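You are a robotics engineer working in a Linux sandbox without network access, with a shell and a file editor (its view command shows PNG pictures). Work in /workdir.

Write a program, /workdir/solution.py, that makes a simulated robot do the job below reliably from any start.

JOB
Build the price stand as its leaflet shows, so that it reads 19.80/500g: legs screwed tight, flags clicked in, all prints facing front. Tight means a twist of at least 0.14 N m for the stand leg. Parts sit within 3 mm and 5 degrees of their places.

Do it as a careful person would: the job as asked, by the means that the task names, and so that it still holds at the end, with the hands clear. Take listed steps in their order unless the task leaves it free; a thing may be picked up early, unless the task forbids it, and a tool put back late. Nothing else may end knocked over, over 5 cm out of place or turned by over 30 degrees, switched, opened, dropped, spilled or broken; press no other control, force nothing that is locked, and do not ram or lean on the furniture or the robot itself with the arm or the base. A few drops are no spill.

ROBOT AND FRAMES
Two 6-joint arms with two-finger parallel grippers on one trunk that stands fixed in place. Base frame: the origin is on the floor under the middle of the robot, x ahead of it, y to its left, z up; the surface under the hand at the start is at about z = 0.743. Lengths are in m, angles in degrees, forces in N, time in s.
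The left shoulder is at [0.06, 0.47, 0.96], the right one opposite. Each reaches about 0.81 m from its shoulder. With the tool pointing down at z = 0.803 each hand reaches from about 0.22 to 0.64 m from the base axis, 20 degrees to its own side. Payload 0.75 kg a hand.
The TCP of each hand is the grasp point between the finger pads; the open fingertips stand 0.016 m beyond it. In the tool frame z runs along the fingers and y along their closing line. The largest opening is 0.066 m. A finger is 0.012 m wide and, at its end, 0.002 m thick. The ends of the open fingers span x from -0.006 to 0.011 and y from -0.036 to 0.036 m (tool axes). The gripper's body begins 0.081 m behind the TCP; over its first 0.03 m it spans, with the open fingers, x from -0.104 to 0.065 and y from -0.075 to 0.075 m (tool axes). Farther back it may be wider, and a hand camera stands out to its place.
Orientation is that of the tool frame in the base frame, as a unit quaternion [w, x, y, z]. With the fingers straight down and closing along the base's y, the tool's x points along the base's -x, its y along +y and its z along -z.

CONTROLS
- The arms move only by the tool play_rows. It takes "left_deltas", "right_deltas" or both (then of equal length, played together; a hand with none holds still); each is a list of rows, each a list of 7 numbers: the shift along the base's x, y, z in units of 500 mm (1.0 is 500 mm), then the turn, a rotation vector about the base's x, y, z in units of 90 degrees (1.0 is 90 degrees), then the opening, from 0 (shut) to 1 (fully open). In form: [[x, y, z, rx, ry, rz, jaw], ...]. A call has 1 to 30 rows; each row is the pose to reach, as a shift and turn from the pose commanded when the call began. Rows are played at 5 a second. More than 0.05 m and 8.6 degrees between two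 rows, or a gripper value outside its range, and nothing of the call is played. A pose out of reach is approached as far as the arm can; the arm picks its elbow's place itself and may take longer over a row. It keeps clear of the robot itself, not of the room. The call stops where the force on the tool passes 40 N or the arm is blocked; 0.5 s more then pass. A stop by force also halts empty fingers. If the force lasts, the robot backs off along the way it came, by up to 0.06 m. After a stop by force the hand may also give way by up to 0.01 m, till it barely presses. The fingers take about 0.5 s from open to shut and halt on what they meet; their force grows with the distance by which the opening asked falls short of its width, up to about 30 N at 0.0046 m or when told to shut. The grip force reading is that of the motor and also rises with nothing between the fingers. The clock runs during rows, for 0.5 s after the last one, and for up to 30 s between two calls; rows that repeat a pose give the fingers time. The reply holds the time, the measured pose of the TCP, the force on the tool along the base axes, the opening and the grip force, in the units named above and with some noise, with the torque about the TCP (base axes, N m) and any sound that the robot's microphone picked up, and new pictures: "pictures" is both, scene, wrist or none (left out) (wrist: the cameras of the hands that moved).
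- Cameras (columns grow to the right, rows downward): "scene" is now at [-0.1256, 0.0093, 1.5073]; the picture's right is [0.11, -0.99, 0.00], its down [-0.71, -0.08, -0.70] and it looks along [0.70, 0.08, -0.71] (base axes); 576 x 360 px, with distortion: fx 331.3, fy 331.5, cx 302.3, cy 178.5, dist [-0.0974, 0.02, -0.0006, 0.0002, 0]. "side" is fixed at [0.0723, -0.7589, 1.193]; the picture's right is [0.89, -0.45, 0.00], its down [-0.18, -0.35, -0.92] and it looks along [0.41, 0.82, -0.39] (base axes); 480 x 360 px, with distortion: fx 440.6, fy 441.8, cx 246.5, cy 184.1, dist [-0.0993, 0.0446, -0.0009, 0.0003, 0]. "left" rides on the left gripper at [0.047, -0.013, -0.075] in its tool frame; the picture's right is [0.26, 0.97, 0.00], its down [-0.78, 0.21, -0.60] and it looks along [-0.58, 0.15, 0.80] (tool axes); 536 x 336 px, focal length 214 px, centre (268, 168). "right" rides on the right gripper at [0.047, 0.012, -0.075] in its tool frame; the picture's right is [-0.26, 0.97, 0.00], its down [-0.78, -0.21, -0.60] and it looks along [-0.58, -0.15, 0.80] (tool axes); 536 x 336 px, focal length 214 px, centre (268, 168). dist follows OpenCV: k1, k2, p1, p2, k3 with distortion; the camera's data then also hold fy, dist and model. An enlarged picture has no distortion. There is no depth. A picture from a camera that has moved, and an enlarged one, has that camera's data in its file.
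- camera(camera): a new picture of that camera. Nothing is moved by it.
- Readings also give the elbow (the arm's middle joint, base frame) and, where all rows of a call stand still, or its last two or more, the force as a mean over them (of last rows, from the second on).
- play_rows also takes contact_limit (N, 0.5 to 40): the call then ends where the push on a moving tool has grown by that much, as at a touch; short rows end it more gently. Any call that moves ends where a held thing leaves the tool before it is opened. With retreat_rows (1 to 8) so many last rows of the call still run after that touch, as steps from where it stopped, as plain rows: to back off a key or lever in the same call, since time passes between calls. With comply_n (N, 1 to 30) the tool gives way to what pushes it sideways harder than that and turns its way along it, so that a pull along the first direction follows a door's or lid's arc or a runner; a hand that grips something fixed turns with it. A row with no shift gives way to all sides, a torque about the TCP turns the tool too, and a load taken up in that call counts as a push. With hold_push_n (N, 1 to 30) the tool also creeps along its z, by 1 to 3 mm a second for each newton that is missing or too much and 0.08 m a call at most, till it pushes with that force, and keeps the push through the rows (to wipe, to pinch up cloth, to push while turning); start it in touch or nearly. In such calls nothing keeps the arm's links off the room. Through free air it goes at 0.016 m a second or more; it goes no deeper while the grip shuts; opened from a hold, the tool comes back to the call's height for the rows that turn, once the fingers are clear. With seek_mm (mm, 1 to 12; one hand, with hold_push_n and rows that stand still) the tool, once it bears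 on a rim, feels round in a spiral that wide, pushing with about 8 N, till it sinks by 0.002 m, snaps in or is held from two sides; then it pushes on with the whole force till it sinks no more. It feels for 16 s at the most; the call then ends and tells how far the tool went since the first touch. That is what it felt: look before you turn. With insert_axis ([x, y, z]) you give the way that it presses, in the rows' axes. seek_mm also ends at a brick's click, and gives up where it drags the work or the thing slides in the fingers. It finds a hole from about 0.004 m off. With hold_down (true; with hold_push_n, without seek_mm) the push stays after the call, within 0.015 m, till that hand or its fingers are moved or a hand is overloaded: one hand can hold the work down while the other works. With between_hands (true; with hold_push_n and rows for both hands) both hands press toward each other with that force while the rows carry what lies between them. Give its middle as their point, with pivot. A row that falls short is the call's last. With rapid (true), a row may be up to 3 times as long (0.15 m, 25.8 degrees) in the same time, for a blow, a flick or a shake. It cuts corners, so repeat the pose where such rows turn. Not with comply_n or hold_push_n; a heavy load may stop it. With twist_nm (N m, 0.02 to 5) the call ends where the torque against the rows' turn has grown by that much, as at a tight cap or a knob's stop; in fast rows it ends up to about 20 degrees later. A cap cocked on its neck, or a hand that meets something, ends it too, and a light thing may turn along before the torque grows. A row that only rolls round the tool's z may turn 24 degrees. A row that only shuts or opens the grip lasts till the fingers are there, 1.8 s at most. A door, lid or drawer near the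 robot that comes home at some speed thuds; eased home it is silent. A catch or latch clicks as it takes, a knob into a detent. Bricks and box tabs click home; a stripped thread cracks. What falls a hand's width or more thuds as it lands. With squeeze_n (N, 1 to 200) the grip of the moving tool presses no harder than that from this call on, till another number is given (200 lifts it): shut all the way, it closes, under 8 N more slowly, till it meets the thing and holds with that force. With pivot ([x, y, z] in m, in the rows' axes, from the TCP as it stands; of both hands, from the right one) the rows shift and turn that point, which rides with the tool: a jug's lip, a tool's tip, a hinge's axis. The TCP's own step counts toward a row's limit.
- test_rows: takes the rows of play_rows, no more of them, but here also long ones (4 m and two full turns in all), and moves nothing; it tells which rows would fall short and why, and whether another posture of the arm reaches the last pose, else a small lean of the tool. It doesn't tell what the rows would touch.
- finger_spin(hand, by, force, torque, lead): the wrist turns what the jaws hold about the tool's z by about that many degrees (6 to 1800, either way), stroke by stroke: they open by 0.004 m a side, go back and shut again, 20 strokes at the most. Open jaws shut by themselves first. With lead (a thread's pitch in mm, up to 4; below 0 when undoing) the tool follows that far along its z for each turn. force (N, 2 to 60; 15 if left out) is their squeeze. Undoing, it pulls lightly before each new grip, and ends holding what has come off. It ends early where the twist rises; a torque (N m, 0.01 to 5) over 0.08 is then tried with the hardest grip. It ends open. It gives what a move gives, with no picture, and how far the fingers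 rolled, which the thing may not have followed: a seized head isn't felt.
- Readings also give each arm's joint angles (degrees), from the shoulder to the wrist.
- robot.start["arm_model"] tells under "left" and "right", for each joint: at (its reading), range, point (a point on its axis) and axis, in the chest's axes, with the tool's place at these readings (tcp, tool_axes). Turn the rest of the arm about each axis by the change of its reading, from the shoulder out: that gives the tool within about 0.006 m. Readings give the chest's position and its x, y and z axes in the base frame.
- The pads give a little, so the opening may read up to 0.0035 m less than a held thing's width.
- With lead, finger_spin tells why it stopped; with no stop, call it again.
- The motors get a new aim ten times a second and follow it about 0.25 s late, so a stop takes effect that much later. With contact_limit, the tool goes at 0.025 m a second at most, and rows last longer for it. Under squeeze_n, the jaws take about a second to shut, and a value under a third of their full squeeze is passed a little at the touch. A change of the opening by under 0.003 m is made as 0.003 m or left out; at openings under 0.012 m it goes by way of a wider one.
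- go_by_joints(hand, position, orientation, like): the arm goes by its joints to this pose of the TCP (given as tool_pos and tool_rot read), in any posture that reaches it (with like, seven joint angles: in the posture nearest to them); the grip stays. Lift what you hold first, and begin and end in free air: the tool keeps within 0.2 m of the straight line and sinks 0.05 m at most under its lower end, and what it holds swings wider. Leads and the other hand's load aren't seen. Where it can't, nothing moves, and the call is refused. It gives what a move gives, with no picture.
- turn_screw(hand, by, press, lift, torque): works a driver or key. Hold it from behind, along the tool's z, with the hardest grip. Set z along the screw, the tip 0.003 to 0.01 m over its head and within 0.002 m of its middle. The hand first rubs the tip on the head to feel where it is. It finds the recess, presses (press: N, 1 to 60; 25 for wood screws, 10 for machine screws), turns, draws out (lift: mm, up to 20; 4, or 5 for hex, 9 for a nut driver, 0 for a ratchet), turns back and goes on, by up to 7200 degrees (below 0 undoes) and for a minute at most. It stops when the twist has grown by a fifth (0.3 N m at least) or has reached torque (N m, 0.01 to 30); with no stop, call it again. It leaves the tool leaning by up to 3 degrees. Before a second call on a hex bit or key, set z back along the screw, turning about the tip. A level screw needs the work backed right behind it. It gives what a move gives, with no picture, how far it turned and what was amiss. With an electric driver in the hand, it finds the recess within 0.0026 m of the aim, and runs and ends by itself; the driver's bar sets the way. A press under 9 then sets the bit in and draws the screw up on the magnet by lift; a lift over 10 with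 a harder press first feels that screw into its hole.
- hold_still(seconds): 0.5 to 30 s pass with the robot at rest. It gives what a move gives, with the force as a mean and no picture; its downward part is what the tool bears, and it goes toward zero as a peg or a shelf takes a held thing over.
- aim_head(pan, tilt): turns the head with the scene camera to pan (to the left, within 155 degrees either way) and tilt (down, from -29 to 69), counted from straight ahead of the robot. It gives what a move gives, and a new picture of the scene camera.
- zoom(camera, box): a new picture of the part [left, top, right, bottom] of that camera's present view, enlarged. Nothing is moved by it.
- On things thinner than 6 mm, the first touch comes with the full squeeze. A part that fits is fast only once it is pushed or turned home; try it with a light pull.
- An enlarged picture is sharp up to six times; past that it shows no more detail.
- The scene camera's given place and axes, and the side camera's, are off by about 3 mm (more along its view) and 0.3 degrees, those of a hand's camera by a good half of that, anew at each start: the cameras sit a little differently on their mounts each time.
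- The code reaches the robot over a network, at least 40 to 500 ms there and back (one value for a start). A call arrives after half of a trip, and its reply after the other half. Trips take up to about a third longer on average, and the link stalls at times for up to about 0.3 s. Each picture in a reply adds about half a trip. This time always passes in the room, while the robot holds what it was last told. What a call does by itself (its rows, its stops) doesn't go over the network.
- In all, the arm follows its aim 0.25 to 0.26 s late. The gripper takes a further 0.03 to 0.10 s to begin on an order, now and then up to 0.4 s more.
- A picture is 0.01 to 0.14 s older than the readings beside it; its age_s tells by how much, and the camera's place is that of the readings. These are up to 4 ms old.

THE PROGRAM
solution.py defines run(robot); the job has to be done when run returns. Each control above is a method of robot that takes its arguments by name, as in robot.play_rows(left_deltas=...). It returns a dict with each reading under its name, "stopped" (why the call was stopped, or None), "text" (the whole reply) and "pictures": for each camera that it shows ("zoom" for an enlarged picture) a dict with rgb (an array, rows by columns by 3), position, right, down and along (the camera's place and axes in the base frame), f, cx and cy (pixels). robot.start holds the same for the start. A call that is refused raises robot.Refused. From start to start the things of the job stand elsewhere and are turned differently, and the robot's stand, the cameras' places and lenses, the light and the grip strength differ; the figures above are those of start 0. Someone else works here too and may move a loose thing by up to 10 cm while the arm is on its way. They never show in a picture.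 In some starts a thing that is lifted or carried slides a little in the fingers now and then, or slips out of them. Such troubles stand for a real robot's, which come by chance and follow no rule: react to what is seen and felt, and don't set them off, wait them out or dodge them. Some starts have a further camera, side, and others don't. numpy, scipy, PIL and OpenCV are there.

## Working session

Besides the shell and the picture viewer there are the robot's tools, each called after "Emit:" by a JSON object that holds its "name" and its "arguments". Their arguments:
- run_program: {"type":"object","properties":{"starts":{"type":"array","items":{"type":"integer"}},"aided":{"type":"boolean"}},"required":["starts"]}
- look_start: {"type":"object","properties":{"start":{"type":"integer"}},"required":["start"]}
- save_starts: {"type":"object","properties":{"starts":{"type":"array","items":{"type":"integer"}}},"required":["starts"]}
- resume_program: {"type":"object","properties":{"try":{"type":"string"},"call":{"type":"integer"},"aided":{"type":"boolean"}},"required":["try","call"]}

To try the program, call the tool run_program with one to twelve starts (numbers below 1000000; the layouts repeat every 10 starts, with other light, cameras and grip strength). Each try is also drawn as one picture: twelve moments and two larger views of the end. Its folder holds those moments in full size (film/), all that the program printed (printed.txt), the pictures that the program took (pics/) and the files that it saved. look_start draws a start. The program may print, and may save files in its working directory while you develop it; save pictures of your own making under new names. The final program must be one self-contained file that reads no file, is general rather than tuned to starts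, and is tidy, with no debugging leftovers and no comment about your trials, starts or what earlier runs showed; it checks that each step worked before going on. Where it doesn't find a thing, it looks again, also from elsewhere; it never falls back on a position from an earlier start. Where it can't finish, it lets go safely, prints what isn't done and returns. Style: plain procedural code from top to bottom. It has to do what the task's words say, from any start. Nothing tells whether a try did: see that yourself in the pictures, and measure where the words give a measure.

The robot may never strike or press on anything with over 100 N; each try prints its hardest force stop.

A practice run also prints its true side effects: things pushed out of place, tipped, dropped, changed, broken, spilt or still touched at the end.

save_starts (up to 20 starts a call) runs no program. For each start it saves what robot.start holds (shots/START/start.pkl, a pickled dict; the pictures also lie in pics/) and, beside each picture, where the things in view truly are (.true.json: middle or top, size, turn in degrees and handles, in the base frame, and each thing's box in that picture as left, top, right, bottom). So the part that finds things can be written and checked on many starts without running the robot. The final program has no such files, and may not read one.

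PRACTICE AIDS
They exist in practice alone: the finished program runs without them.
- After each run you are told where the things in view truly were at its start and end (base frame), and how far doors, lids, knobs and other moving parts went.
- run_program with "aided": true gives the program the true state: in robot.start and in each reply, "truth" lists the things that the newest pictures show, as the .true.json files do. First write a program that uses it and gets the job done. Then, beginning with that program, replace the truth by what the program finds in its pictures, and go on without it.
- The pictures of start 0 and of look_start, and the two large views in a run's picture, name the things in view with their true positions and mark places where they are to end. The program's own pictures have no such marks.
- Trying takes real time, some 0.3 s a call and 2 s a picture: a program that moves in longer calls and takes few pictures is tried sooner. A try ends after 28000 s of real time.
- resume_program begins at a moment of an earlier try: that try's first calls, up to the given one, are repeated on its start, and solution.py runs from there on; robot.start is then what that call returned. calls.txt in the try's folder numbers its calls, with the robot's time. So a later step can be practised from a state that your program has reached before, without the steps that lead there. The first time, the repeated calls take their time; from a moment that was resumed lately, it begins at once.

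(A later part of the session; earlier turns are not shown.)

```bash
cd /workdir; cat src/p6.py
```

```text
# ---------------------------------------------------------------------------- looking round

SEARCH_ORDER = (["card"], ["star"], ["round"], ["rail"], ["foot"], ["tile44", "tile30", "tile16"],
                ["leg"])
# Points for a hand's camera to look at, each with the directions to look from.
VANTAGES = (((0, 170, 0), ((-0.1, 0.1, 1), (-0.4, 0.3, 1))),
            ((0, -170, 0), ((-0.1, -0.1, 1), (-0.4, -0.3, 1))),
            ((190, 0, 0), ((0.1, 0.3, 1), (0, 0.6, 1), (0, 0, 1), (-0.2, 0.9, 1))),
            ((190, 0, 0), ((0.1, -0.3, 1), (0, -0.6, 1), (-0.2, -0.9, 1))),
            ((0, 0, 0), ((0.3, 0.5, 1), (0.3, -0.5, 1), (0, 0.7, 1), (0, -0.7, 1))),
            ((-120, 0, 0), ((0.3, 0, 1), (0, 0, 1))),
            ((100, 290, 0), ((0, 0, 1), (-0.3, 0, 1))), ((100, -290, 0), ((0, 0, 1), (-0.3, 0, 1))))


def round_about(point, radius):
    return point + radius * np.vstack([np.eye(3), -np.eye(3)])


def look(camera, points, most=6.0, last=None):
    return track_all(snap(camera, box_round(camera, points, most)), last)


def inspect(name, hand):
    """Looks at a part with the head and a hand. False if they show that it is not there."""
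    points = round_about(middle(name), shape_of(name)["radius"] + 12)
    looks = [look(camera, points, 4, name) for camera in ("scene", hand + " camera")]
    return max((supports[name] for supports in looks if name in supports), default=1) > 0.55


def aim_head(point):
    """Turns the head to a point that is given in the robot's base frame."""
    way = point - 1000 * np.array(state["lens"]["scene"]["position"])
    reply = note(state["robot"].aim_head(pan=float(np.arctan2(way[1], way[0]) / DEG),
                                         tilt=float(np.arctan2(-way[2], np.hypot(*way[:2])) / DEG)))
    note_fixed_camera("scene", reply["pictures"]["scene"])


def find_board(near):
    """Looks for the board round a point of the base frame and ties the robot's base to it."""
    before = where("base")
    add_node("base", "board", np.eye(4))
    aim_head(near)
    view = snap("scene", (0, 0) + state["lens"]["scene"]["rgb"].shape[1::-1])
    edges = SHAPES["board"]["edges"]
    edges = edges[(edges[:, 8] > 0.9) & (edges[:, 2] < 13)][::30]

    def score(d, cov):
        T = pose(d[:, :3], rot(d[:, 3:]))
        on, along = (project(view, apply(T, edges[:, :3] + k * edges[:, 3:6]))[0] for k in (0, 1))
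        return edge_agreement(view, on, unit(along - on), 2.0 if cov is None else 1.0).mean(1)

    grid = np.meshgrid(np.arange(-135, 180, 9), np.arange(-270, 270, 9), 0, 0, 0,
                       np.arange(-15, 16, 2.5))
    grid = np.reshape(grid, (6, -1)).T * LOOSE + np.r_[near, 0, 0, 0]
    scores = np.concatenate([score(d, None) for d in np.array_split(grid, 20)])
    cov = np.diag((LOOSE * (6, 6, 6, 0, 0, 1.2)) ** 2)
    tries = np.array([search(score, grid[k], cov, 4, 100) for k in np.argsort(-scores)[:12]])
    d = tries[score(tries, cov).argmax()]
    add_node("base", "board", inv(pose(d[:3], rot(d[3:]))))
    loosen("base", LOOSE * (8, 8, 4, 0.05, 0.05, 1), np.eye(4))
    view["balls"] = robot_balls()
    fit = track(view, "board")
    if not fit or fit["support"] < 0.6:
        nodes["base"]["T"] = before
        return False
    for x in (-90, 90):
        for y in (-140, 140):
            track(snap("scene", box_round("scene", round_about(np.array([x, y, 0]), 130))), "board")
    return True


def look_from(point, directions, distance=290):
    """Takes a free hand's camera to where it sees a point clear of its fingers."""
    options, boxes = [], obstacles()
    for hand in (hand for hand in HANDS if not arms[hand]["held"]):
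        for k, direction in enumerate(unit(np.array(directions, float))):
            across = unit(np.cross(direction, (0.3, 1, 0.1)))
            axes = np.c_[across, np.cross(across, direction), -direction]
            eye = pose(point + distance * direction, axes)
            eyes = eye @ turn(EZ, np.arange(0, 360, 15) * DEG) @ turn(EX, -14 * DEG)
            tools = eyes @ inv(nodes[hand + " camera"]["T"])
            q = joints_at(hand, tools)
            fine = joint_room(q) > 3 * DEG
            if fine.any():
                room = clearance(hand, q[fine], tool_balls(hand, 10), boxes, False)
                effort = np.abs(q[fine] - arms[hand]["q"]).sum(1) / 8
                cost = k + effort - SIDE[hand] * point[1] / 200
                options += [(c, hand, T) for c, T, r in zip(cost, tools[fine], room) if r > 25]
    for _, hand, T in sorted(options, key=lambda option: option[0])[:4]:
        make_room(hand)
        arms[hand]["jaw"] = 0.0
        if travel(hand, T):
            return hand + " camera"
    return None


def all_in_place():
    """Looks over the board and its loose parts with the head, and marks those that have gone."""
    view = snap("scene", box_round("scene", WORK_AREA))
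    fit = track(view, "board")
    if fit and fit["count"] > 100 and fit["support"] < 0.5:
        state["search"] = True
        return False
    for name in [name for name in parts if known(name) and not held(name)
                 and (parent_of(name) == "board" or name == "rail")]:
        still = np.diag((0.3 * SLIDING) ** 2)
        fit = fit_edges([view], printed_shape(name), where(name), middle(name), still,
                        screens(name))
        if fit and fit["support"] < 0.7:
            if look("scene", corners(name), 5, name).get(name, 1) < 0.5:
                lose(name)
    return not state["search"]


def lose(name):
    """Notes that a part is not where it was thought to be, and has to be looked for."""
    if not held(name):
        parts[name]["lost"] = state["search"] = True


def survey(least=0):
    """Looks for all missing parts: with the head, and then with the hands from other places."""
    for hand in HANDS:
        park(hand)
    fit = track(snap("scene", box_round("scene", WORK_AREA)), "board")
    if not fit or fit["support"] < 0.6:
        find_board(inv(where("base"))[:3, 3])
    all_in_place()
    views = [("scene", WORK_AREA.mean(0), WORK_AREA)] * any(map(missing, COUNTS))
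    for k in range(len(VANTAGES) + 1):
        for camera, point, region in views:
            view = snap(camera, box_round(camera, region))
            track_all(view)
            for kinds in SEARCH_ORDER:
                find_in(view, kinds, point)
        if k == len(VANTAGES) or (k >= least and not any(map(missing, COUNTS))):
            break
        point = np.array(VANTAGES[k][0], float)
        camera = look_from(point, VANTAGES[k][1])
        views = [(camera, point, round_about(point, 170))] * bool(camera)
    state["search"] = False


# ---------------------------------------------------------------------------- taking and putting

LEAST_HOLD = 1.5


def holds(name):
    """Tells whether a part is still gripped as it was, and gives it up for lost if not. One that
    still hangs in the fingers by a thinner bit is let go low over where it came from."""
    hand, part = parent_of(name), parts[name]
    if arms[hand]["opening"] >= max(part["width"] - 6, LEAST_HOLD):
        return True
    if arms[hand]["opening"] >= LEAST_HOLD:
        parent, place, _ = part["came from"]
        travel(hand, up(25) @ where(parent) @ place @ inv(nodes[name]["T"]))
        set_jaw(hand, release_width(name))
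        slide(hand, where(hand) @ up(-BACK_OFF), 8)
    arms[hand]["held"], state["search"] = None, True
    drop_part(name)
    return False


def shut_on(name, hand, width, grasp, square):
    """Shuts the fingers. A part that they meet swings from the grasp's angle to the square one."""
    arm, shift = arms[hand], (inv(where(hand)) @ where(name) @ grasp)[:3, 3] * (1, 0, 1)
    set_jaw(hand, 0)
    if not max(width - 4.5, LEAST_HOLD) < arm["opening"] < width + 6:
        set_jaw(hand, width + 2 * FINGER_GAP + 4)
        lose(name)
        return False
    part = parts[name]
    part.update({"width": width, "came from": (parent_of(name), nodes[name]["T"], part["seated"])})
    put_part(name, part["kind"], where(hand) @ pose(shift) @ inv(square),
             LOOSE * (1.5, 0.6, 1.5, 2, 4, 2), hand, where(hand) @ pose(FINGERTIP))
    arm.update(held=name, aim=None)
    return True


def grip(name, step, still_right=lambda: True):
    """Brings a hand's fingers round a part, looking on the way, and shuts them on it."""
    hand, arm, start = step["hand"], arms[step["hand"]], where(name)
    grasp, square = inv(start) @ step["tool"], inv(start) @ step["square"]

    def tool(back):
        return where(name) @ grasp @ up(-back)

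    def still_good():
        if not inspect(name, hand):
            lose(name)
            return False
        if not known(name) or not still_right() or angle(inv(start) @ where(name)) > 1:
            return False
        way, balls = joints_at(hand, tool(np.array([0, 8, 16, 30]))), tool_balls(hand, arm["jaw"])
        return (joint_room(way).min() > -3 * DEG
                and clearance(hand, way, balls, obstacles([name]), False).min() > -1.5)

    def move_to(back):
        return advance(hand, tool(back)) and still_good()

    def correct(back, tolerance):
        return miss_of(hand, tool(back)) < tolerance or move_to(back)

    parts[name]["failed grasps"].append((hand, step["tool"]))
    make_room(hand)
    arm["jaw"] = min(step["width"] + 2 * FINGER_GAP, FULL_OPENING)
    if not travel(hand, tool(BACK_OFF)) or not all_in_place():
        return False
    if (still_good() and correct(BACK_OFF, 4.5) and move_to(16) and correct(16, 4.5)
            and move_to(0) and correct(0, 1.4)
            and shut_on(name, hand, step["width"], grasp, square)):
        return True
    slide(hand, where(hand) @ up((inv(where(hand)) @ step["tool"])[2, 3] - BACK_OFF), 8)
    return False


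def way_out(name):
    """The least shift after which a gripped part can rise without lifting what juts out over it."""
    hand, (parent, place, seated) = parent_of(name), parts[name]["came from"]
    points = apply(where(parent) @ place, OUTLINES[parts[name]["kind"]][:, :3])

    def way(shift):
        return np.vstack([np.linspace(0, shift, 4), np.linspace(shift, shift + LIFT * EZ, 6)])

    def part_passes(shift):
        depths = np.array([(half - np.abs(apply(T, points + way(shift)[:, None]))).min(2).max(1)
                           for T, half in solids([name])])
        return (depths <= np.maximum(depths[:, :1] + 1, -3.5)).all()

    def hand_passes(shift):
        q = joints_at(hand, pose(way(shift)) @ where(hand))
        if joint_room(q).min() < -3 * DEG:
            return False
        room = clearance(hand, q, tool_balls(hand, arms[hand]["opening"]), obstacles([name]), False)
        return room.min() > min(room[0] - 0.5, 0.3)

    none, bearings = np.zeros(3), rot(np.outer(np.arange(0, 360, 30) * DEG, EZ)) @ EX
    lengths = () if seated or part_passes(none) else range(8, 49, 8)
    shifts = (length * bearing + EZ for length in lengths for bearing in bearings)
    return next((shift for shift in shifts if part_passes(shift) and hand_passes(shift)), none)


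def take(name, step, still_right):
    """Grips a part and lifts it; a part that does not come is let go again."""
    hand = step["hand"]
    if not grip(name, step, still_right):
        return False
    start, shift = where(hand), way_out(name)
    if shift.any():
        slide(hand, pose(shift) @ start, 3)
    slide(hand, pose(shift + LIFT * EZ) @ start)
    if not holds(name):
        return False
    if where(hand)[2, 3] < start[2, 3] + LIFT / 2:
        slide(hand, start, free=False)
        let_go(name, *parts[name]["came from"])
        return False
    parts[name]["failed grasps"] = []
    inspect(name, hand)
    return True


def best_alike(name, goal):
    """Of the poses that are as good as the goal, the one that suits the holding hand best."""
    hand, options = parent_of(name), alike(parts[name]["kind"], goal)
    widths, leeway = np.outer((parts[name]["width"], HELD_LEEWAY), np.ones(len(options)))
    costs = stance_costs(hand, options @ inv(nodes[name]["T"]), widths, leeway, obstacles([name]))
    return options[costs.argmin()]


def guard_rail(hand):
    """Holds shut fingers just over the end tile on a hand's own side, so that the rail cannot tip
    off its legs when the other hand pushes on its far end."""
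    tile, angles = part_for("yuan" if hand == "left" else "weight"), np.arange(-60, 61, 10) * DEG
    leans = pose(R=rot([(x, y, 0) for x in angles for y in angles]))[:, None]
    ways = (leans @ turn(EY, np.pi) @ turn(EZ, np.arange(0, 360, 30) * DEG)).reshape(-1, 4, 4)
    spot = pose((POCKET_X, 100 * SIDE[hand], RAIL_TOP - POCKET_DEPTH + 56 + GUARD_GAP))
    ways = spot @ up(5 * np.abs(ways[:, 2, 0])) @ ways @ pose(-FINGERTIP)
    shut, leeway = np.outer((-2 * FINGER_GAP, 0), np.ones(len(ways)))
    costs = stance_costs(hand, where("rail") @ ways, shut, leeway, obstacles([tile]))
    way, arms[hand]["jaw"] = ways[costs.argmin()], 0.0
    if np.isfinite(costs.min()) and travel(hand, where("rail") @ way @ up(-BACK_OFF)):
        for back in (16, 0):
            look(hand + " camera", round_about(apply(where("rail"), spot[:3, 3]), 70), 4)
            slide(hand, where("rail") @ way @ up(-back))


def put(name, parent, place, depth):
    """Lowers the held part into its place, which lies so deep under a rim, and lets it go."""
    hand, end = parent_of(name), shape_of(name)["corners"][::2]
    parts[name]["failed places"].append(where(parent) @ place)
    place = inv(where(parent)) @ best_alike(name, where(parent) @ place)

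    def tool(height):
        return where(parent) @ up(height) @ place @ inv(nodes[name]["T"])

    def offset():
        return (apply(inv(where(parent)) @ where(name), end) - apply(place, end)).mean(0)

    def watch():
        """Looks how the part lies in the fingers and over its place. False if it is gone."""
        if name not in parts or not holds(name):
            return False
        loosen(name, LOOSE * (0.2, 0, 0.2, 0, 0.4, 0), where(hand) @ pose(FINGERTIP))
        spot = apply(where(parent) @ up(depth) @ place, end)
        points = np.vstack([round_about(spot.mean(0), 35), spot, corners(name)])
        for camera in ("scene", hand + " camera"):
            look(camera, points, 5, name)
        return True

    def lower(height, reach):
        """Goes down to a height over the place, and feels round if something bears the part."""
        slide(hand, tool(height), 3, free=False)
        if depth and holds(name) and offset()[2] > max(height + 3.5, 3.5):
            turns, radii = np.arange(18) * np.pi / 4, np.r_[np.linspace(0.5, reach, 16), 1, 0]
            ring = pose(np.c_[radii * np.cos(turns), radii * np.sin(turns), 0 * radii])
            postures = trimmed(hand, ring @ tool(offset()[2] - 5))
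            if joint_room(postures).min() > -4 * DEG:
                follow(hand, postures, free=False)
            if parent != "board":
                loosen("foot", 0.5 * SLIDING)
        return name in parts and holds(name) and offset()[2] < max(height + 4, 4)

    make_room(hand)
    arrived = travel(hand, tool(depth + 20))
    if not holds(name) or not arrived or not all_in_place() or not watch():
        return False
    if parent == "rail" and SIDE[hand] * place[1, 3] > HOLE_Y - 5 and not arms[OTHER[hand]]["held"]:
        guard_rail(OTHER[hand])
    for attempt in range(6 if depth else 2):
        for k in range(3):
            if not slide(hand, tool(depth + 3), 5, hop=5 * (k + attempt > 0)) or not watch():
                return False
            if np.hypot(*offset()[:2]) < (0.9 if depth else 3):
                break
        stages = (depth - 7, -3) if depth else (-2,)
        down = all(lower(height, 2 + attempt / 3) for height in stages)
        if not watch():
            slide(hand, where(hand) @ up(-BACK_OFF), 8)
            return False
        if down and offset()[2] < 4:
            parts[name]["failed places"] = []
            let_go(name, parent, place, depth > 0)
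            return True
    slide(hand, tool(depth + 20))
    return False


def release_width(name):
    return parts[name]["width"] + 2 * FINGER_GAP + 12 * (name == "card")


def let_go(name, parent, place, seated):
    """Stops pushing, opens the fingers and backs off; then looks whether the part has stayed."""
    hand, arm = parent_of(name), arms[parent_of(name)]
    send({hand: [command_for(hand, stance(hand))]})
    pin_down(name, parent, place, seated)
    if parent != "board":
        loosen("foot", 0.3 * SLIDING)
    arm["held"] = None
    set_jaw(hand, release_width(name))
    slide(hand, where(hand) @ up(-BACK_OFF), 8)
    if not inspect(name, hand):
        lose(name)


def put_back(name):
    """For want of a better place, puts a part where it came from, or else down on the board."""
    hand, (parent, place, seated) = parent_of(name), parts[name]["came from"]
    end = heel(parts[name]["kind"], where(parent) @ place)[:3, 3]
    depth = max(terrain(end[None], [parent])[0] - end[2], 6) if seated else 0
    for _ in range(3):
        if held(name) and state["search"]:
            survey()
        if held(name):
            put(name, parent, place, depth)
    if held(name) and middle(name)[2] > 150:
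        travel(hand, pose((-120, 150 * SIDE[hand], 220) - middle(name)) @ where(hand))
    if held(name):
        ends, others = corners(name), [other for other in parts if not held(other)]
        points = np.vstack([ends, (ends[:, None] + ends).reshape(-1, 3) / 2])
        slide(hand, up((terrain(points, others) - points[:, 2]).max()) @ where(hand), 4, free=False)
        let_go(name, "board", where(name), False)


def taking_over(name, T, onward):
    """Cost and tool poses of the other hand's grasps, were the held part at pose T. Each grasp is
    also charged with its onward cost."""
    h = 1 - HANDS.index(parent_of(name))
    boxes = obstacles([name]) + placed_boxes(T @ inv(nodes[name]["T"]), ROOM_OF_HAND[name])
    wanted = np.outer(np.arange(2) == h, np.isfinite(onward))
    costs, tools, squares = grasp_costs(GRASPS[name], T, boxes, wanted)
    return costs[h] + onward, tools[h], squares[h]


def meeting_pose(name, onward):
    """Where a part passes between the hands: the card upright, the rail turned to suit both."""
    if name == "card":
        return where("base") @ pose((450, 0, 960))
    turns = Rotation.random(3000, random_state=rng).as_matrix()
    poses = where("base") @ pose((430, 0, 1070), turns) @ pose(-SHAPES[name]["centre"])
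    widths, leeway = np.outer((parts[name]["width"], 0), np.ones(len(poses)))
    giving = stance_costs(parent_of(name), poses @ inv(nodes[name]["T"]), widths, leeway,
                          obstacles([name]))
    return poses[min(np.argsort(giving)[:150],
                     key=lambda k: giving[k] + taking_over(name, poses[k], onward)[0].min())]


def look_over_rail():
    """Looks afresh which way round the held rail is, now that its faces show plainly. Tells
    whether it is as it was thought to be."""
    hand, shape, centre = parent_of("rail"), SHAPES["rail"], middle("rail")
    views = [snap(camera, box_round(camera, round_about(centre, shape["radius"] + 15)))
             for camera in ("scene", hand + " camera")]

    def mark(T):
        priors = (doubt("rail", view["camera"], centre) + np.diag(LOOSE ** 2) for view in views)
        fits = (fit_edges([view], shape, T, centre, prior, screens("rail"))
                for view, prior in zip(views, priors))
        return sum(fit["support"] + 0.3 * rail_faces(view, fit["T"])
                   for view, fit in zip(views, fits) if fit)

    ways = [where("rail") @ twist(np.r_[0, 0, 0, roll * EY], shape["centre"]) @ turn(EZ, yaw)
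            for roll in np.arange(4) * np.pi / 2 for yaw in (0, np.pi)]
    best = np.argmax([mark(T) - 0.15 * bool(k) for k, T in enumerate(ways)])
    if best:
        put_part("rail", "rail", ways[best], 1.5 * LOOSE, hand, where(hand) @ pose(FINGERTIP))
        parts["rail"]["width"] = arms[hand]["opening"] + 1
    return best == 0


def hand_over(name, home):
    """Passes the card or the rail to the other hand, high over the board. That hand takes it by a
    grasp that serves, if it can, to put it in its home: a parent, a pose there and a seat."""
    giver, table = parent_of(name), GRASPS[name]
    taker = OTHER[giver]
    onward = grasp_costs(table, where(home[0]) @ home[1], obstacles([name]))[0]
    onward = np.minimum(onward[HANDS.index(taker)], 30)
    if name == "rail":
        onward -= (onward == 30) * np.abs(table["T"][:, 1, 3]) / 4
        onward[table["T"][:, 2, 2] > -0.5] = np.inf
    for _ in range(4):
        if state["search"]:
            survey()
        if not held(name) or not holds(name):
            return False
        if not park(taker) or not travel(giver, meeting_pose(name, onward) @ inv(nodes[name]["T"])):
            continue
        inspect(name, giver)
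        if name == "rail" and not look_over_rail():
            return not overturned(name)
        costs, tools, squares = taking_over(name, where(name), onward)
        k, opening = costs.argmin(), release_width(name)
        onward[k] += 4
        step = dict(hand=taker, tool=tools[k], square=squares[k], width=table["width"][k])
        if np.isfinite(costs[k]) and holds(name) and grip(name, step):
            parts[name].update({"came from": home, "failed grasps": []})
            arms[giver]["held"] = None
            set_jaw(giver, opening)
            slide(giver, where(giver) @ up(-BACK_OFF), 8)
            return holds(name)
    return False


# ---------------------------------------------------------------------------- screwing
# The twist that is read includes the wrist's own friction, so it has to lie well over the
# 0.14 N m asked for. A leg is run down by its shaft; its wide flange lets the fingers twist harder.

TIGHT_TWIST, SCREW_PUSH, SCREW_GAP = 0.24, 4.0, 12.0
SHAFT, FLANGE = dict(height=38, width=18, step=7.5), dict(height=11, width=28, step=2.5)


def stroke_options(name, axis, hold):
    """The longest clockwise stroke about a leg: its hand and tool poses about the leg's axis."""
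    boxes, best = obstacles([name]), (0, None, None)
    yaws = turn(EZ, -np.arange(0, 720, hold["step"]) * DEG)
    for hand in HANDS:
        balls = tool_balls(hand, hold["width"] + SCREW_GAP)
        for tilt in (0, -7, 7, -14, 14, -22, 22, -30, 30):
            tools = yaws @ up(hold["height"]) @ turn(EY, (180 + tilt) * DEG)
            tools = tools @ pose(-FINGERTIP + 5 * EZ)
            q = joints_at(hand, axis @ tools)
            fine = joint_room(q) > 2 * DEG
            if fine.any():
                fine[fine] = clearance(hand, q[fine], balls, boxes, False) > 2.5
            first = 0
            for k in range(1, len(q)):
                if not (fine[k] and fine[k - 1] and np.abs(q[k] - q[k - 1]).max() < 15 * DEG):
                    first = k
                worth = min(k - first, 32) / (1 + abs(tilt) / 12)
                if worth > best[0] and k - first > 8:
                    best = (worth, hand, tools[first:k + 1])
    return best[1:]


def stroke(hand, tools, **options):
    """Turns a hand through these poses while it pushes down. Tells whether it was stopped."""
    postures = trimmed(hand, tools)
    if joint_room(postures).min() < -4 * DEG:
        return True
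    commands = commands_along(hand, postures, -SCREW_PUSH * EZ)
    arms[hand]["aim"] = None
    return bool(send({hand: commands + commands[-1:]}, **options))


def tighten(hand, axis):
    """Turns on by small steps. Returns the greatest twist that the hand has kept up, in N m."""
    most = 0
    for _ in range(5):
        stroke(hand, (axis @ turn(EZ, -3.5 * DEG) @ inv(axis) @ where(hand))[None])
        replies = [note(state["robot"].hold_still(seconds=0.5)) for _ in range(2)]
        moment = np.mean([reply[hand + "_moment"] for reply in replies], 0)
        most = max(most, -moment @ links(hand, arms[hand]["q"])[6][:3, 2])
        if most > TIGHT_TWIST + 0.02:
            break
    return most


def wind(name, stud, hold):
    """Turns a leg, stroke by stroke, till it sits on the foot. Returns the twist that it bore."""
    def axis():
        return pose(apply(where("foot"), (0, stud, FOOT_TOP + 1)))

    hand, tools = stroke_options(name, axis(), hold)
    if hand is None:
        return 0
    arm, opening, turned, most, seated = arms[hand], hold["width"] + SCREW_GAP, 0, 0, False
    make_room(hand)
    arm["jaw"] = opening
    if not travel(hand, axis() @ tools[0] @ up(-BACK_OFF)) or not all_in_place():
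        return 0
    if not inspect(name, hand):
        lose(name)
        return 0
    slide(hand, axis() @ tools[0] @ up(-16))
    while not seated and turned < 2200:
        inspect(name, hand)
        if not advance(hand, axis() @ tools[0]):
            break
        set_jaw(hand, 0)
        if not -5 < arm["opening"] - hold["width"] < 3:
            set_jaw(hand, opening)
            lose(name)
            break
        stopped = stroke(hand, axis() @ tools[1:], twist_nm=0.09)
        most = tighten(hand, axis()) if stopped else 0
        k = angle(inv(axis() @ tools) @ where(hand)).argmin()
        turned += max(k * hold["step"], 150)
        set_jaw(hand, opening)
        loosen(name, LOOSE * (0.1, 0.1, 1.2, 0.3, 0.3, 0))
        loosen("foot", 1.5 * SLIDING)
        if stopped:
            inspect(name, hand)
        height = nodes[name]["T"][2, 3] - FOOT_TOP
        seated = most > 0.11 and height < 2.2
        postures = trimmed(hand, axis() @ tools[k::-1])
        if not seated and (joint_room(postures).min() < -4 * DEG or not follow(hand, postures)):
            break
    slide(hand, where(hand) @ up(-BACK_OFF - 15), 8)
    return most * seated


def screw(name, stud):
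    return any(known(name) and wind(name, stud, hold) > TIGHT_TWIST
               for hold in (SHAFT, FLANGE, FLANGE))


# ---------------------------------------------------------------------------- clicking the flags in

def click_flags():
    """Pushes both flags down at once, since a push on one end alone would tip the rail."""
    def height(name):
        return (inv(where("rail")) @ where(name))[2, 3]

    flags = dict(zip(HANDS, ("star", "round") if where("rail")[1, 1] > 0 else ("round", "star")))
    knocks, pushed = state["knocks"], False
    for h, (hand, name) in enumerate(flags.items()):
        place = where("rail") @ PLACES[name][1]
        costs, tools, _ = grasp_costs(GRASPS[name], place, obstacles([name]))
        k = costs[h].argmin()
        tool = where(name) @ inv(place) @ tools[h, k]
        step = dict(hand=hand, tool=tool, square=tool, width=GRASPS[name]["width"][k])
        if not np.isfinite(costs[h, k]) or not grip(name, step):
            break
        upright = pose((0, PLACES[name][1][1, 3], height(name)))
        slide(hand, where("rail") @ upright @ inv(nodes[name]["T"]), 3, free=False)
    else:
        postures, pushed = {hand: arms[hand]["q"] for hand in HANDS}, True
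        for force in range(6, 63, 4):
            if (state["snaps"] < 2 or force < 20) and state["knocks"] < knocks + 3:
                send({hand: [command_for(hand, q, 0, -force * EZ)] * 2
                      for hand, q in postures.items()})
        send({hand: [command_for(hand, arms[hand]["q"])] * 2 for hand in HANDS})
    for name in flags.values():
        if held(name) and holds(name):
            look("scene", corners(name), 5, name)
            if height(name) < RAIL_TOP + 7:
                let_go(name, "rail", up(-1) @ PLACES[name][1], True)
    down = all(known(name) and height(name) < RAIL_TOP + 1 for name in flags.values())
    return pushed and (state["snaps"] >= 2 or down)


# ---------------------------------------------------------------------------- the card's lean

MOST_LEAN = 1.6


def card_lean():
    """Looks afresh how far the card's middle is behind the middle of its slot."""
    pin_down("card", "rail", PLACES["card"][1], True)
    if look("scene", round_about(middle("card"), 130), 5, "card").get("card", 0) < 0.55:
        lose("card")
    return apply(inv(where("rail")), middle("card"))[0] - SLOT_X


def straighten_card():
    """The card can lean in its slot. Fingers that nearly shut round its top stand it upright;
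    if it tips over again as they open, they try a little farther to the other side."""
    place = where("rail") @ PLACES["card"][1]
    costs, tools, _ = grasp_costs(GRASPS["card"], place, obstacles(["card"]))
    h, k = np.unravel_index(costs.argmin(), costs.shape)
    hand, grasp = HANDS[h], inv(where("rail")) @ tools[h, k]
    make_room(hand)
    arms[hand]["jaw"] = 32.0
    if not np.isfinite(costs[h, k]) or not travel(hand, tools[h, k] @ up(-BACK_OFF)):
        return
    if all(inspect("card", hand) and slide(hand, where("rail") @ grasp @ up(-back))
           for back in (22, 0)):
        shift = 0
        for opening in (16, 11):
            set_jaw(hand, opening)
        for _ in range(8):
            for opening in (6.5, 11):
                set_jaw(hand, opening)
                note(state["robot"].hold_still(seconds=1))
            lean = card_lean()
            if not 0.6 < abs(lean) < 4:
                break
            shift -= 0.5 * np.sign(lean)
            slide(hand, where("rail") @ pose(shift * EX) @ grasp, 1)
        set_jaw(hand, 32)
    slide(hand, where("rail") @ grasp @ up(-BACK_OFF), 8)


def stand_card_upright():
    for _ in range(4):
        if not is_seated("card") or abs(card_lean()) < MOST_LEAN:
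            return is_seated("card")
        straighten_card()
    return is_seated("card") and abs(card_lean()) < MOST_LEAN
```

```bash
cd /workdir; cat src/p7.py
```

```text
# ---------------------------------------------------------------------------- the job
# Each item has the part it goes on, its pose there, and how deep it sinks below the rim.

PLACES = {
    "left leg": ("foot", pose((0, STUD_Y, FOOT_TOP + 5.5)), 6.5),
    "right leg": ("foot", pose((0, -STUD_Y, FOOT_TOP + 5.5)), 6.5),
    "rail": ("foot", up(FOOT_TOP + LEG_SHOULDER), LEG_TOP - LEG_SHOULDER),
    **{tile: ("rail", pose((POCKET_X, y, RAIL_TOP - POCKET_DEPTH + 28)), POCKET_DEPTH)
       for tile, (y, _) in POCKETS.items()},
    "card": ("rail", pose((SLOT_X, 0, RAIL_TOP - SLOT_DEPTH)), SLOT_DEPTH),
    "star": ("rail", pose((0, HOLE_Y, RAIL_TOP + 2)), PIN_LENGTH - 2),
    "round": ("rail", pose((0, -HOLE_Y, RAIL_TOP + 2)), PIN_LENGTH - 2),
}


def goal_of(item):
    """Where an item is to end, also while the rail is not yet on its legs."""
    parent, place, _ = PLACES[item]
    on_legs = parent == "foot" or parent_of("rail") == "foot"
    return (where(parent) if on_legs else goal_of("rail")) @ place


def part_for(item):
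    """The name of the part that is to become an item of the stand; None if it is missing."""
    if not known("foot") or not known("rail"):
        return None
    if item in TILES:
        return tile_named(item)
    if not item.endswith("leg"):
        return item if known(item) else None
    legs = [name for name in parts if parts[name]["kind"] == "leg" and known(name)]
    stud = goal_of(item)[:3, 3]
    away = {name: np.linalg.norm(middle(name) - stud) for name in legs}
    legs = [name for name in legs if parent_of(name) != "foot" or away[name] < 60]
    return min(legs, key=lambda name: (not held(name), away[name]), default=None)


def is_seated(item):
    name = part_for(item)
    if name is None or held(name):
        return False
    error = inv(goal_of(item)) @ where(name)
    if item.endswith("leg"):
        return np.hypot(*error[:2, 3]) < 3 and error[2, 3] < 3.5 and error[2, 2] > np.cos(9 * DEG)
    loose = {"star": 2.5, "round": 2.5, "card": 1.25}.get(item, 1)
    return np.linalg.norm(error[:3, 3]) < 2.7 * loose and angle(error) < 4.5 * loose * DEG


def lacks_rail(item):
    return PLACES[item][0] == "rail" and not is_seated("rail")


def carry_out(name, step, item=None):
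    """Takes a part, or puts the held part where the plan says."""
    if not held(name):
        return take(name, step, lambda: item is None or part_for(item) == name)
    if step["final"]:
        return put(name, *PLACES[item])
    return put(name, "board", step["target"], HOLDER_DEPTH.get(name, 0))


def set_aside(name, keep_free):
    """Sets a part down where it is out of the way and handy for later."""
    items = [item for item in PLACES if part_for(item) == name]
    goal = goal_of(items[0]) if items else where(name)
    for _ in range(6):
        step = known(name) and not state["search"] and plan(name, goal, keep_free=keep_free)
        if not step:
            return False
        was_held = held(name)
        if carry_out(name, step) and was_held:
            return True
    return False


def room_round(T, kind, margin):
    ends = apply(T, SHAPES[kind]["corners"])
    return placed_boxes(np.eye(4), np.c_[ends.min(0) - margin, ends.max(0) + margin].reshape(1, 6))


def free_hands(but=None):
    """Sets down whatever the hands hold, except one part."""
    for hand in HANDS:
        name = arms[hand]["held"]
        if name and name != but and holds(name):
            set_aside(name, placed_boxes(np.eye(4), SURROUNDINGS))
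            if held(name):
                put_back(name)


def in_the_way(name, goal):
    """Yields each loose part whose absence would let a part get to its goal, with the first step
    then. The nearest come first, and last those that are in the way together with others."""
    def distance(other):
        outline = apply(where(other), OUTLINES[parts[other]["kind"]][:, :3])
        return np.linalg.norm(outline[:, None] - (middle(name), goal[:3, 3]), axis=2).min()

    needed = {part_for(item) for item in PLACES if not is_seated(item)} - {None, name}
    others = sorted(needed, key=distance)
    step = plan(name, goal, others)
    if step is None:
        return
    for other in others:
        alone = plan(name, goal, [other])
        if alone:
            yield other, alone
    for other in sorted(others[::-1], key=lambda other: other not in HOLDER_DEPTH):
        fewer = [each for each in others if each != other]
        also = plan(name, goal, fewer)
        if also:
            others, step = fewer, also
    for other in others:
        yield other, step


def lift_by(hand, name):
    """The step by which this hand can lift a part from where it is; None if it cannot."""
    other = arms[OTHER[hand]]
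    load, other["held"] = other["held"], name
    step = plan(name, where(name))
    other["held"] = load
    return step


def move_from_behind(other, name, hand):
    """The card and the flags cannot be set down, so one is held up while a hand moves a part out
    from behind it. A card that only this same hand can reach is passed across and back."""
    keep_free, lift = room_round(where(other), other, 20), lift_by(OTHER[hand], other)
    passed = other == "card" and not lift and not overturned(name)
    if not lift and (passed or overturned(name)):
        lift = lift_by(hand, other)
    if not lift or not carry_out(other, lift):
        return False
    if passed and not hand_over(other, parts[other]["came from"]):
        return False
    hand = OTHER[parent_of(other)]
    if not park(OTHER[hand]):
        return False
    if overturned(name):
        lift = lift_by(hand, name)
        return bool(lift) and carry_out(name, lift) and park(hand)
    moved = set_aside(name, keep_free)
    if passed and held(other):
        free_hands(but=other)
    if passed and held(other):
        hand_over(other, parts[other]["came from"])
    return moved


def clear_way(name, goal):
    """Moves a loose part that keeps the hands from another part or from its goal."""
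    for other, step in in_the_way(name, goal):
        if other in HOLDER_DEPTH:
            moved = move_from_behind(other, name, step["hand"])
        else:
            keep_free = [box for T in (where(name), step["target"], goal)
                         for box in room_round(T, parts[name]["kind"], 35)]
            moved = set_aside(other, keep_free + rail_room() * (not state["daring"]))
        if moved or state["search"] or any(map(held, parts)):
            return moved
    return False


def rail_room():
    """The space that the rail and its tiles will take up, with all that lies below them."""
    room = [(-22, 22, -153, 153, -FOOT_TOP - LEG_SHOULDER, RAIL_TOP),
            (-16, -3, -120, 120, RAIL_TOP, 76)]
    return placed_boxes(goal_of("rail"), np.array(room, float))


def clear_foot_room():
    """Moves the tiles that the foot might topple if it slides while a leg is screwed on."""
    for name in filter(None, map(part_for, POCKETS)):
        if overlap(parts[name]["kind"], where(name), room_round(where("foot"), "foot", 17)) > 0:
            set_aside(name, room_round(where("foot"), "foot", 25) + rail_room())


def clear_rail_room():
    """Moves the tiles that would be under the rail, or hard to reach, once it is on."""
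    for name in filter(None, map(part_for, POCKETS)):
        boxes = obstacles([name, "rail"])
        now, later = (first_grasps(name, boxes + more)[1].min() for more in ([], rail_room()))
        if later > now + 2.5 or overlap(parts[name]["kind"], where(name), rail_room()) > 0:
            set_aside(name, rail_room())


def overturned(name):
    """Tells whether a part is the rail with its top turned away from the sky or from its hand."""
    if name != "rail":
        return False
    return nodes[name]["T"][2, 2] > -0.2 if held(name) else where(name)[2, 2] < 0.7


def right_rail():
    """Passes the rail from hand to hand till one has it from the top and can put it on."""
    goal, home = goal_of("rail"), ("foot", PLACES["rail"][1], True)
    return any(hand_over("rail", home) and plan("rail", goal) for _ in range(4))


def fit(item):
    """Brings an item to its place, step by step, looking again whenever something is amiss.
    Where no way is found, things are moved aside, and after that the margins are narrowed.
    A rail that has fallen over is picked up as it lies and passed to the other hand."""
    setbacks, knocks = 0, state["knocks"]
    for steps in range(30):
        if state["search"] or part_for(item) is None:
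            survey()
        name = part_for(item)
        if is_seated(item) or setbacks > 3 or state["knocks"] > knocks + 4 or lacks_rail(item):
            break
        state["daring"] = setbacks >= 1 or steps > 14 or overturned(name)
        free_hands(but=name)
        if state["search"] or (held(name) and not holds(name)):
            continue
        if held(name) and overturned(name):
            setbacks += 0.2 if right_rail() else 2
            continue
        goal = name and (where(name) if overturned(name) else goal_of(item))
        step = name and plan(name, goal)
        if step:
            carry_out(name, step, item)
        elif held(name):
            put_back(name)
            setbacks += 0.5
        else:
            setbacks += 0.4 if name and clear_way(name, goal) else 1
    state["daring"] = False
    return is_seated(item)


def get_ready(robot):
    """Learns how the cameras sit, finds the board and then all the parts."""
    begin(robot)
    ahead = np.array([450.0, 0, 750])
    add_node("base", "board", pose(-ahead))
    state["lens"]["scene"], state["search"] = robot.start["pictures"]["scene"], False
    for hand in HANDS:
        set_jaw(hand, FULL_OPENING)
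        calibrated = calibrate_mount(hand)
        if park(hand) and not calibrated:
            calibrate_mount(hand)
    for hand in HANDS:
        park(hand)
    shifts = (0, 0, 0), (0, 250, 0), (0, -250, 0), (150, 0, 0)
    if not any(find_board(ahead + shift) for shift in shifts):
        return False
    survey(least=2)
    return True


def fit_leg(item):
    return any(fit(item) and screw(part_for(item), PLACES[item][1][1, 3]) for _ in range(4))


def fit_on_stand(item):
    if not is_seated(item) and fit(item) and item == "card":
        stand_card_upright()
    return is_seated(item)


def look_over_stand():
    """Takes the hands away, looks at each part on the rail, and marks those that are gone."""
    for hand in HANDS:
        park(hand)
    all_in_place()
    for name in [name for name in parts if parent_of(name) == "rail"]:
        region = round_about(middle(name), shape_of(name)["radius"] + 12)
        if look("scene", region, 5, name).get(name, 1) < 0.5:
            lose(name)


def build():
    """Does the leaflet's steps in their order, and goes over them again till the stand is right.
    Returns what is not done."""
    items = list(PLACES)
    for k, item in enumerate(items[:2]):
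        clear_foot_room()
        if not fit_leg(item):
            return items[k:]
    clear_rail_room()
    clicked = False
    for _ in range(5):
        failed = next((item for item in items[2:] if not fit_on_stand(item)), None)
        if failed:
            left = [item for item in items[2:] if lacks_rail(item) or not is_seated(item)]
            if lacks_rail(failed):
                continue
            break
        clicked = clicked or click_flags()
        upright = stand_card_upright()
        look_over_stand()
        checks = {item: is_seated(item) for item in items[2:]}
        checks["clicking the flags in"] = clicked
        checks["standing the card upright"] = (upright and checks["card"]
                                               and abs(card_lean()) < MOST_LEAN)
        left = [step for step, done in checks.items() if not done]
        if not left:
            break
    return left


def run(robot):
    left = ["everything, as the work board was not found"]
    try:
        if get_ready(robot):
            left = build()
    except robot.Refused as refusal:
        left = [f"the rest of the job, as the robot refused a move ({refusal})"]
    free_hands()
    for hand in HANDS:
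        park(hand)
    print("Not done: " + ", ".join(left) if left else "The price stand is built.")
```

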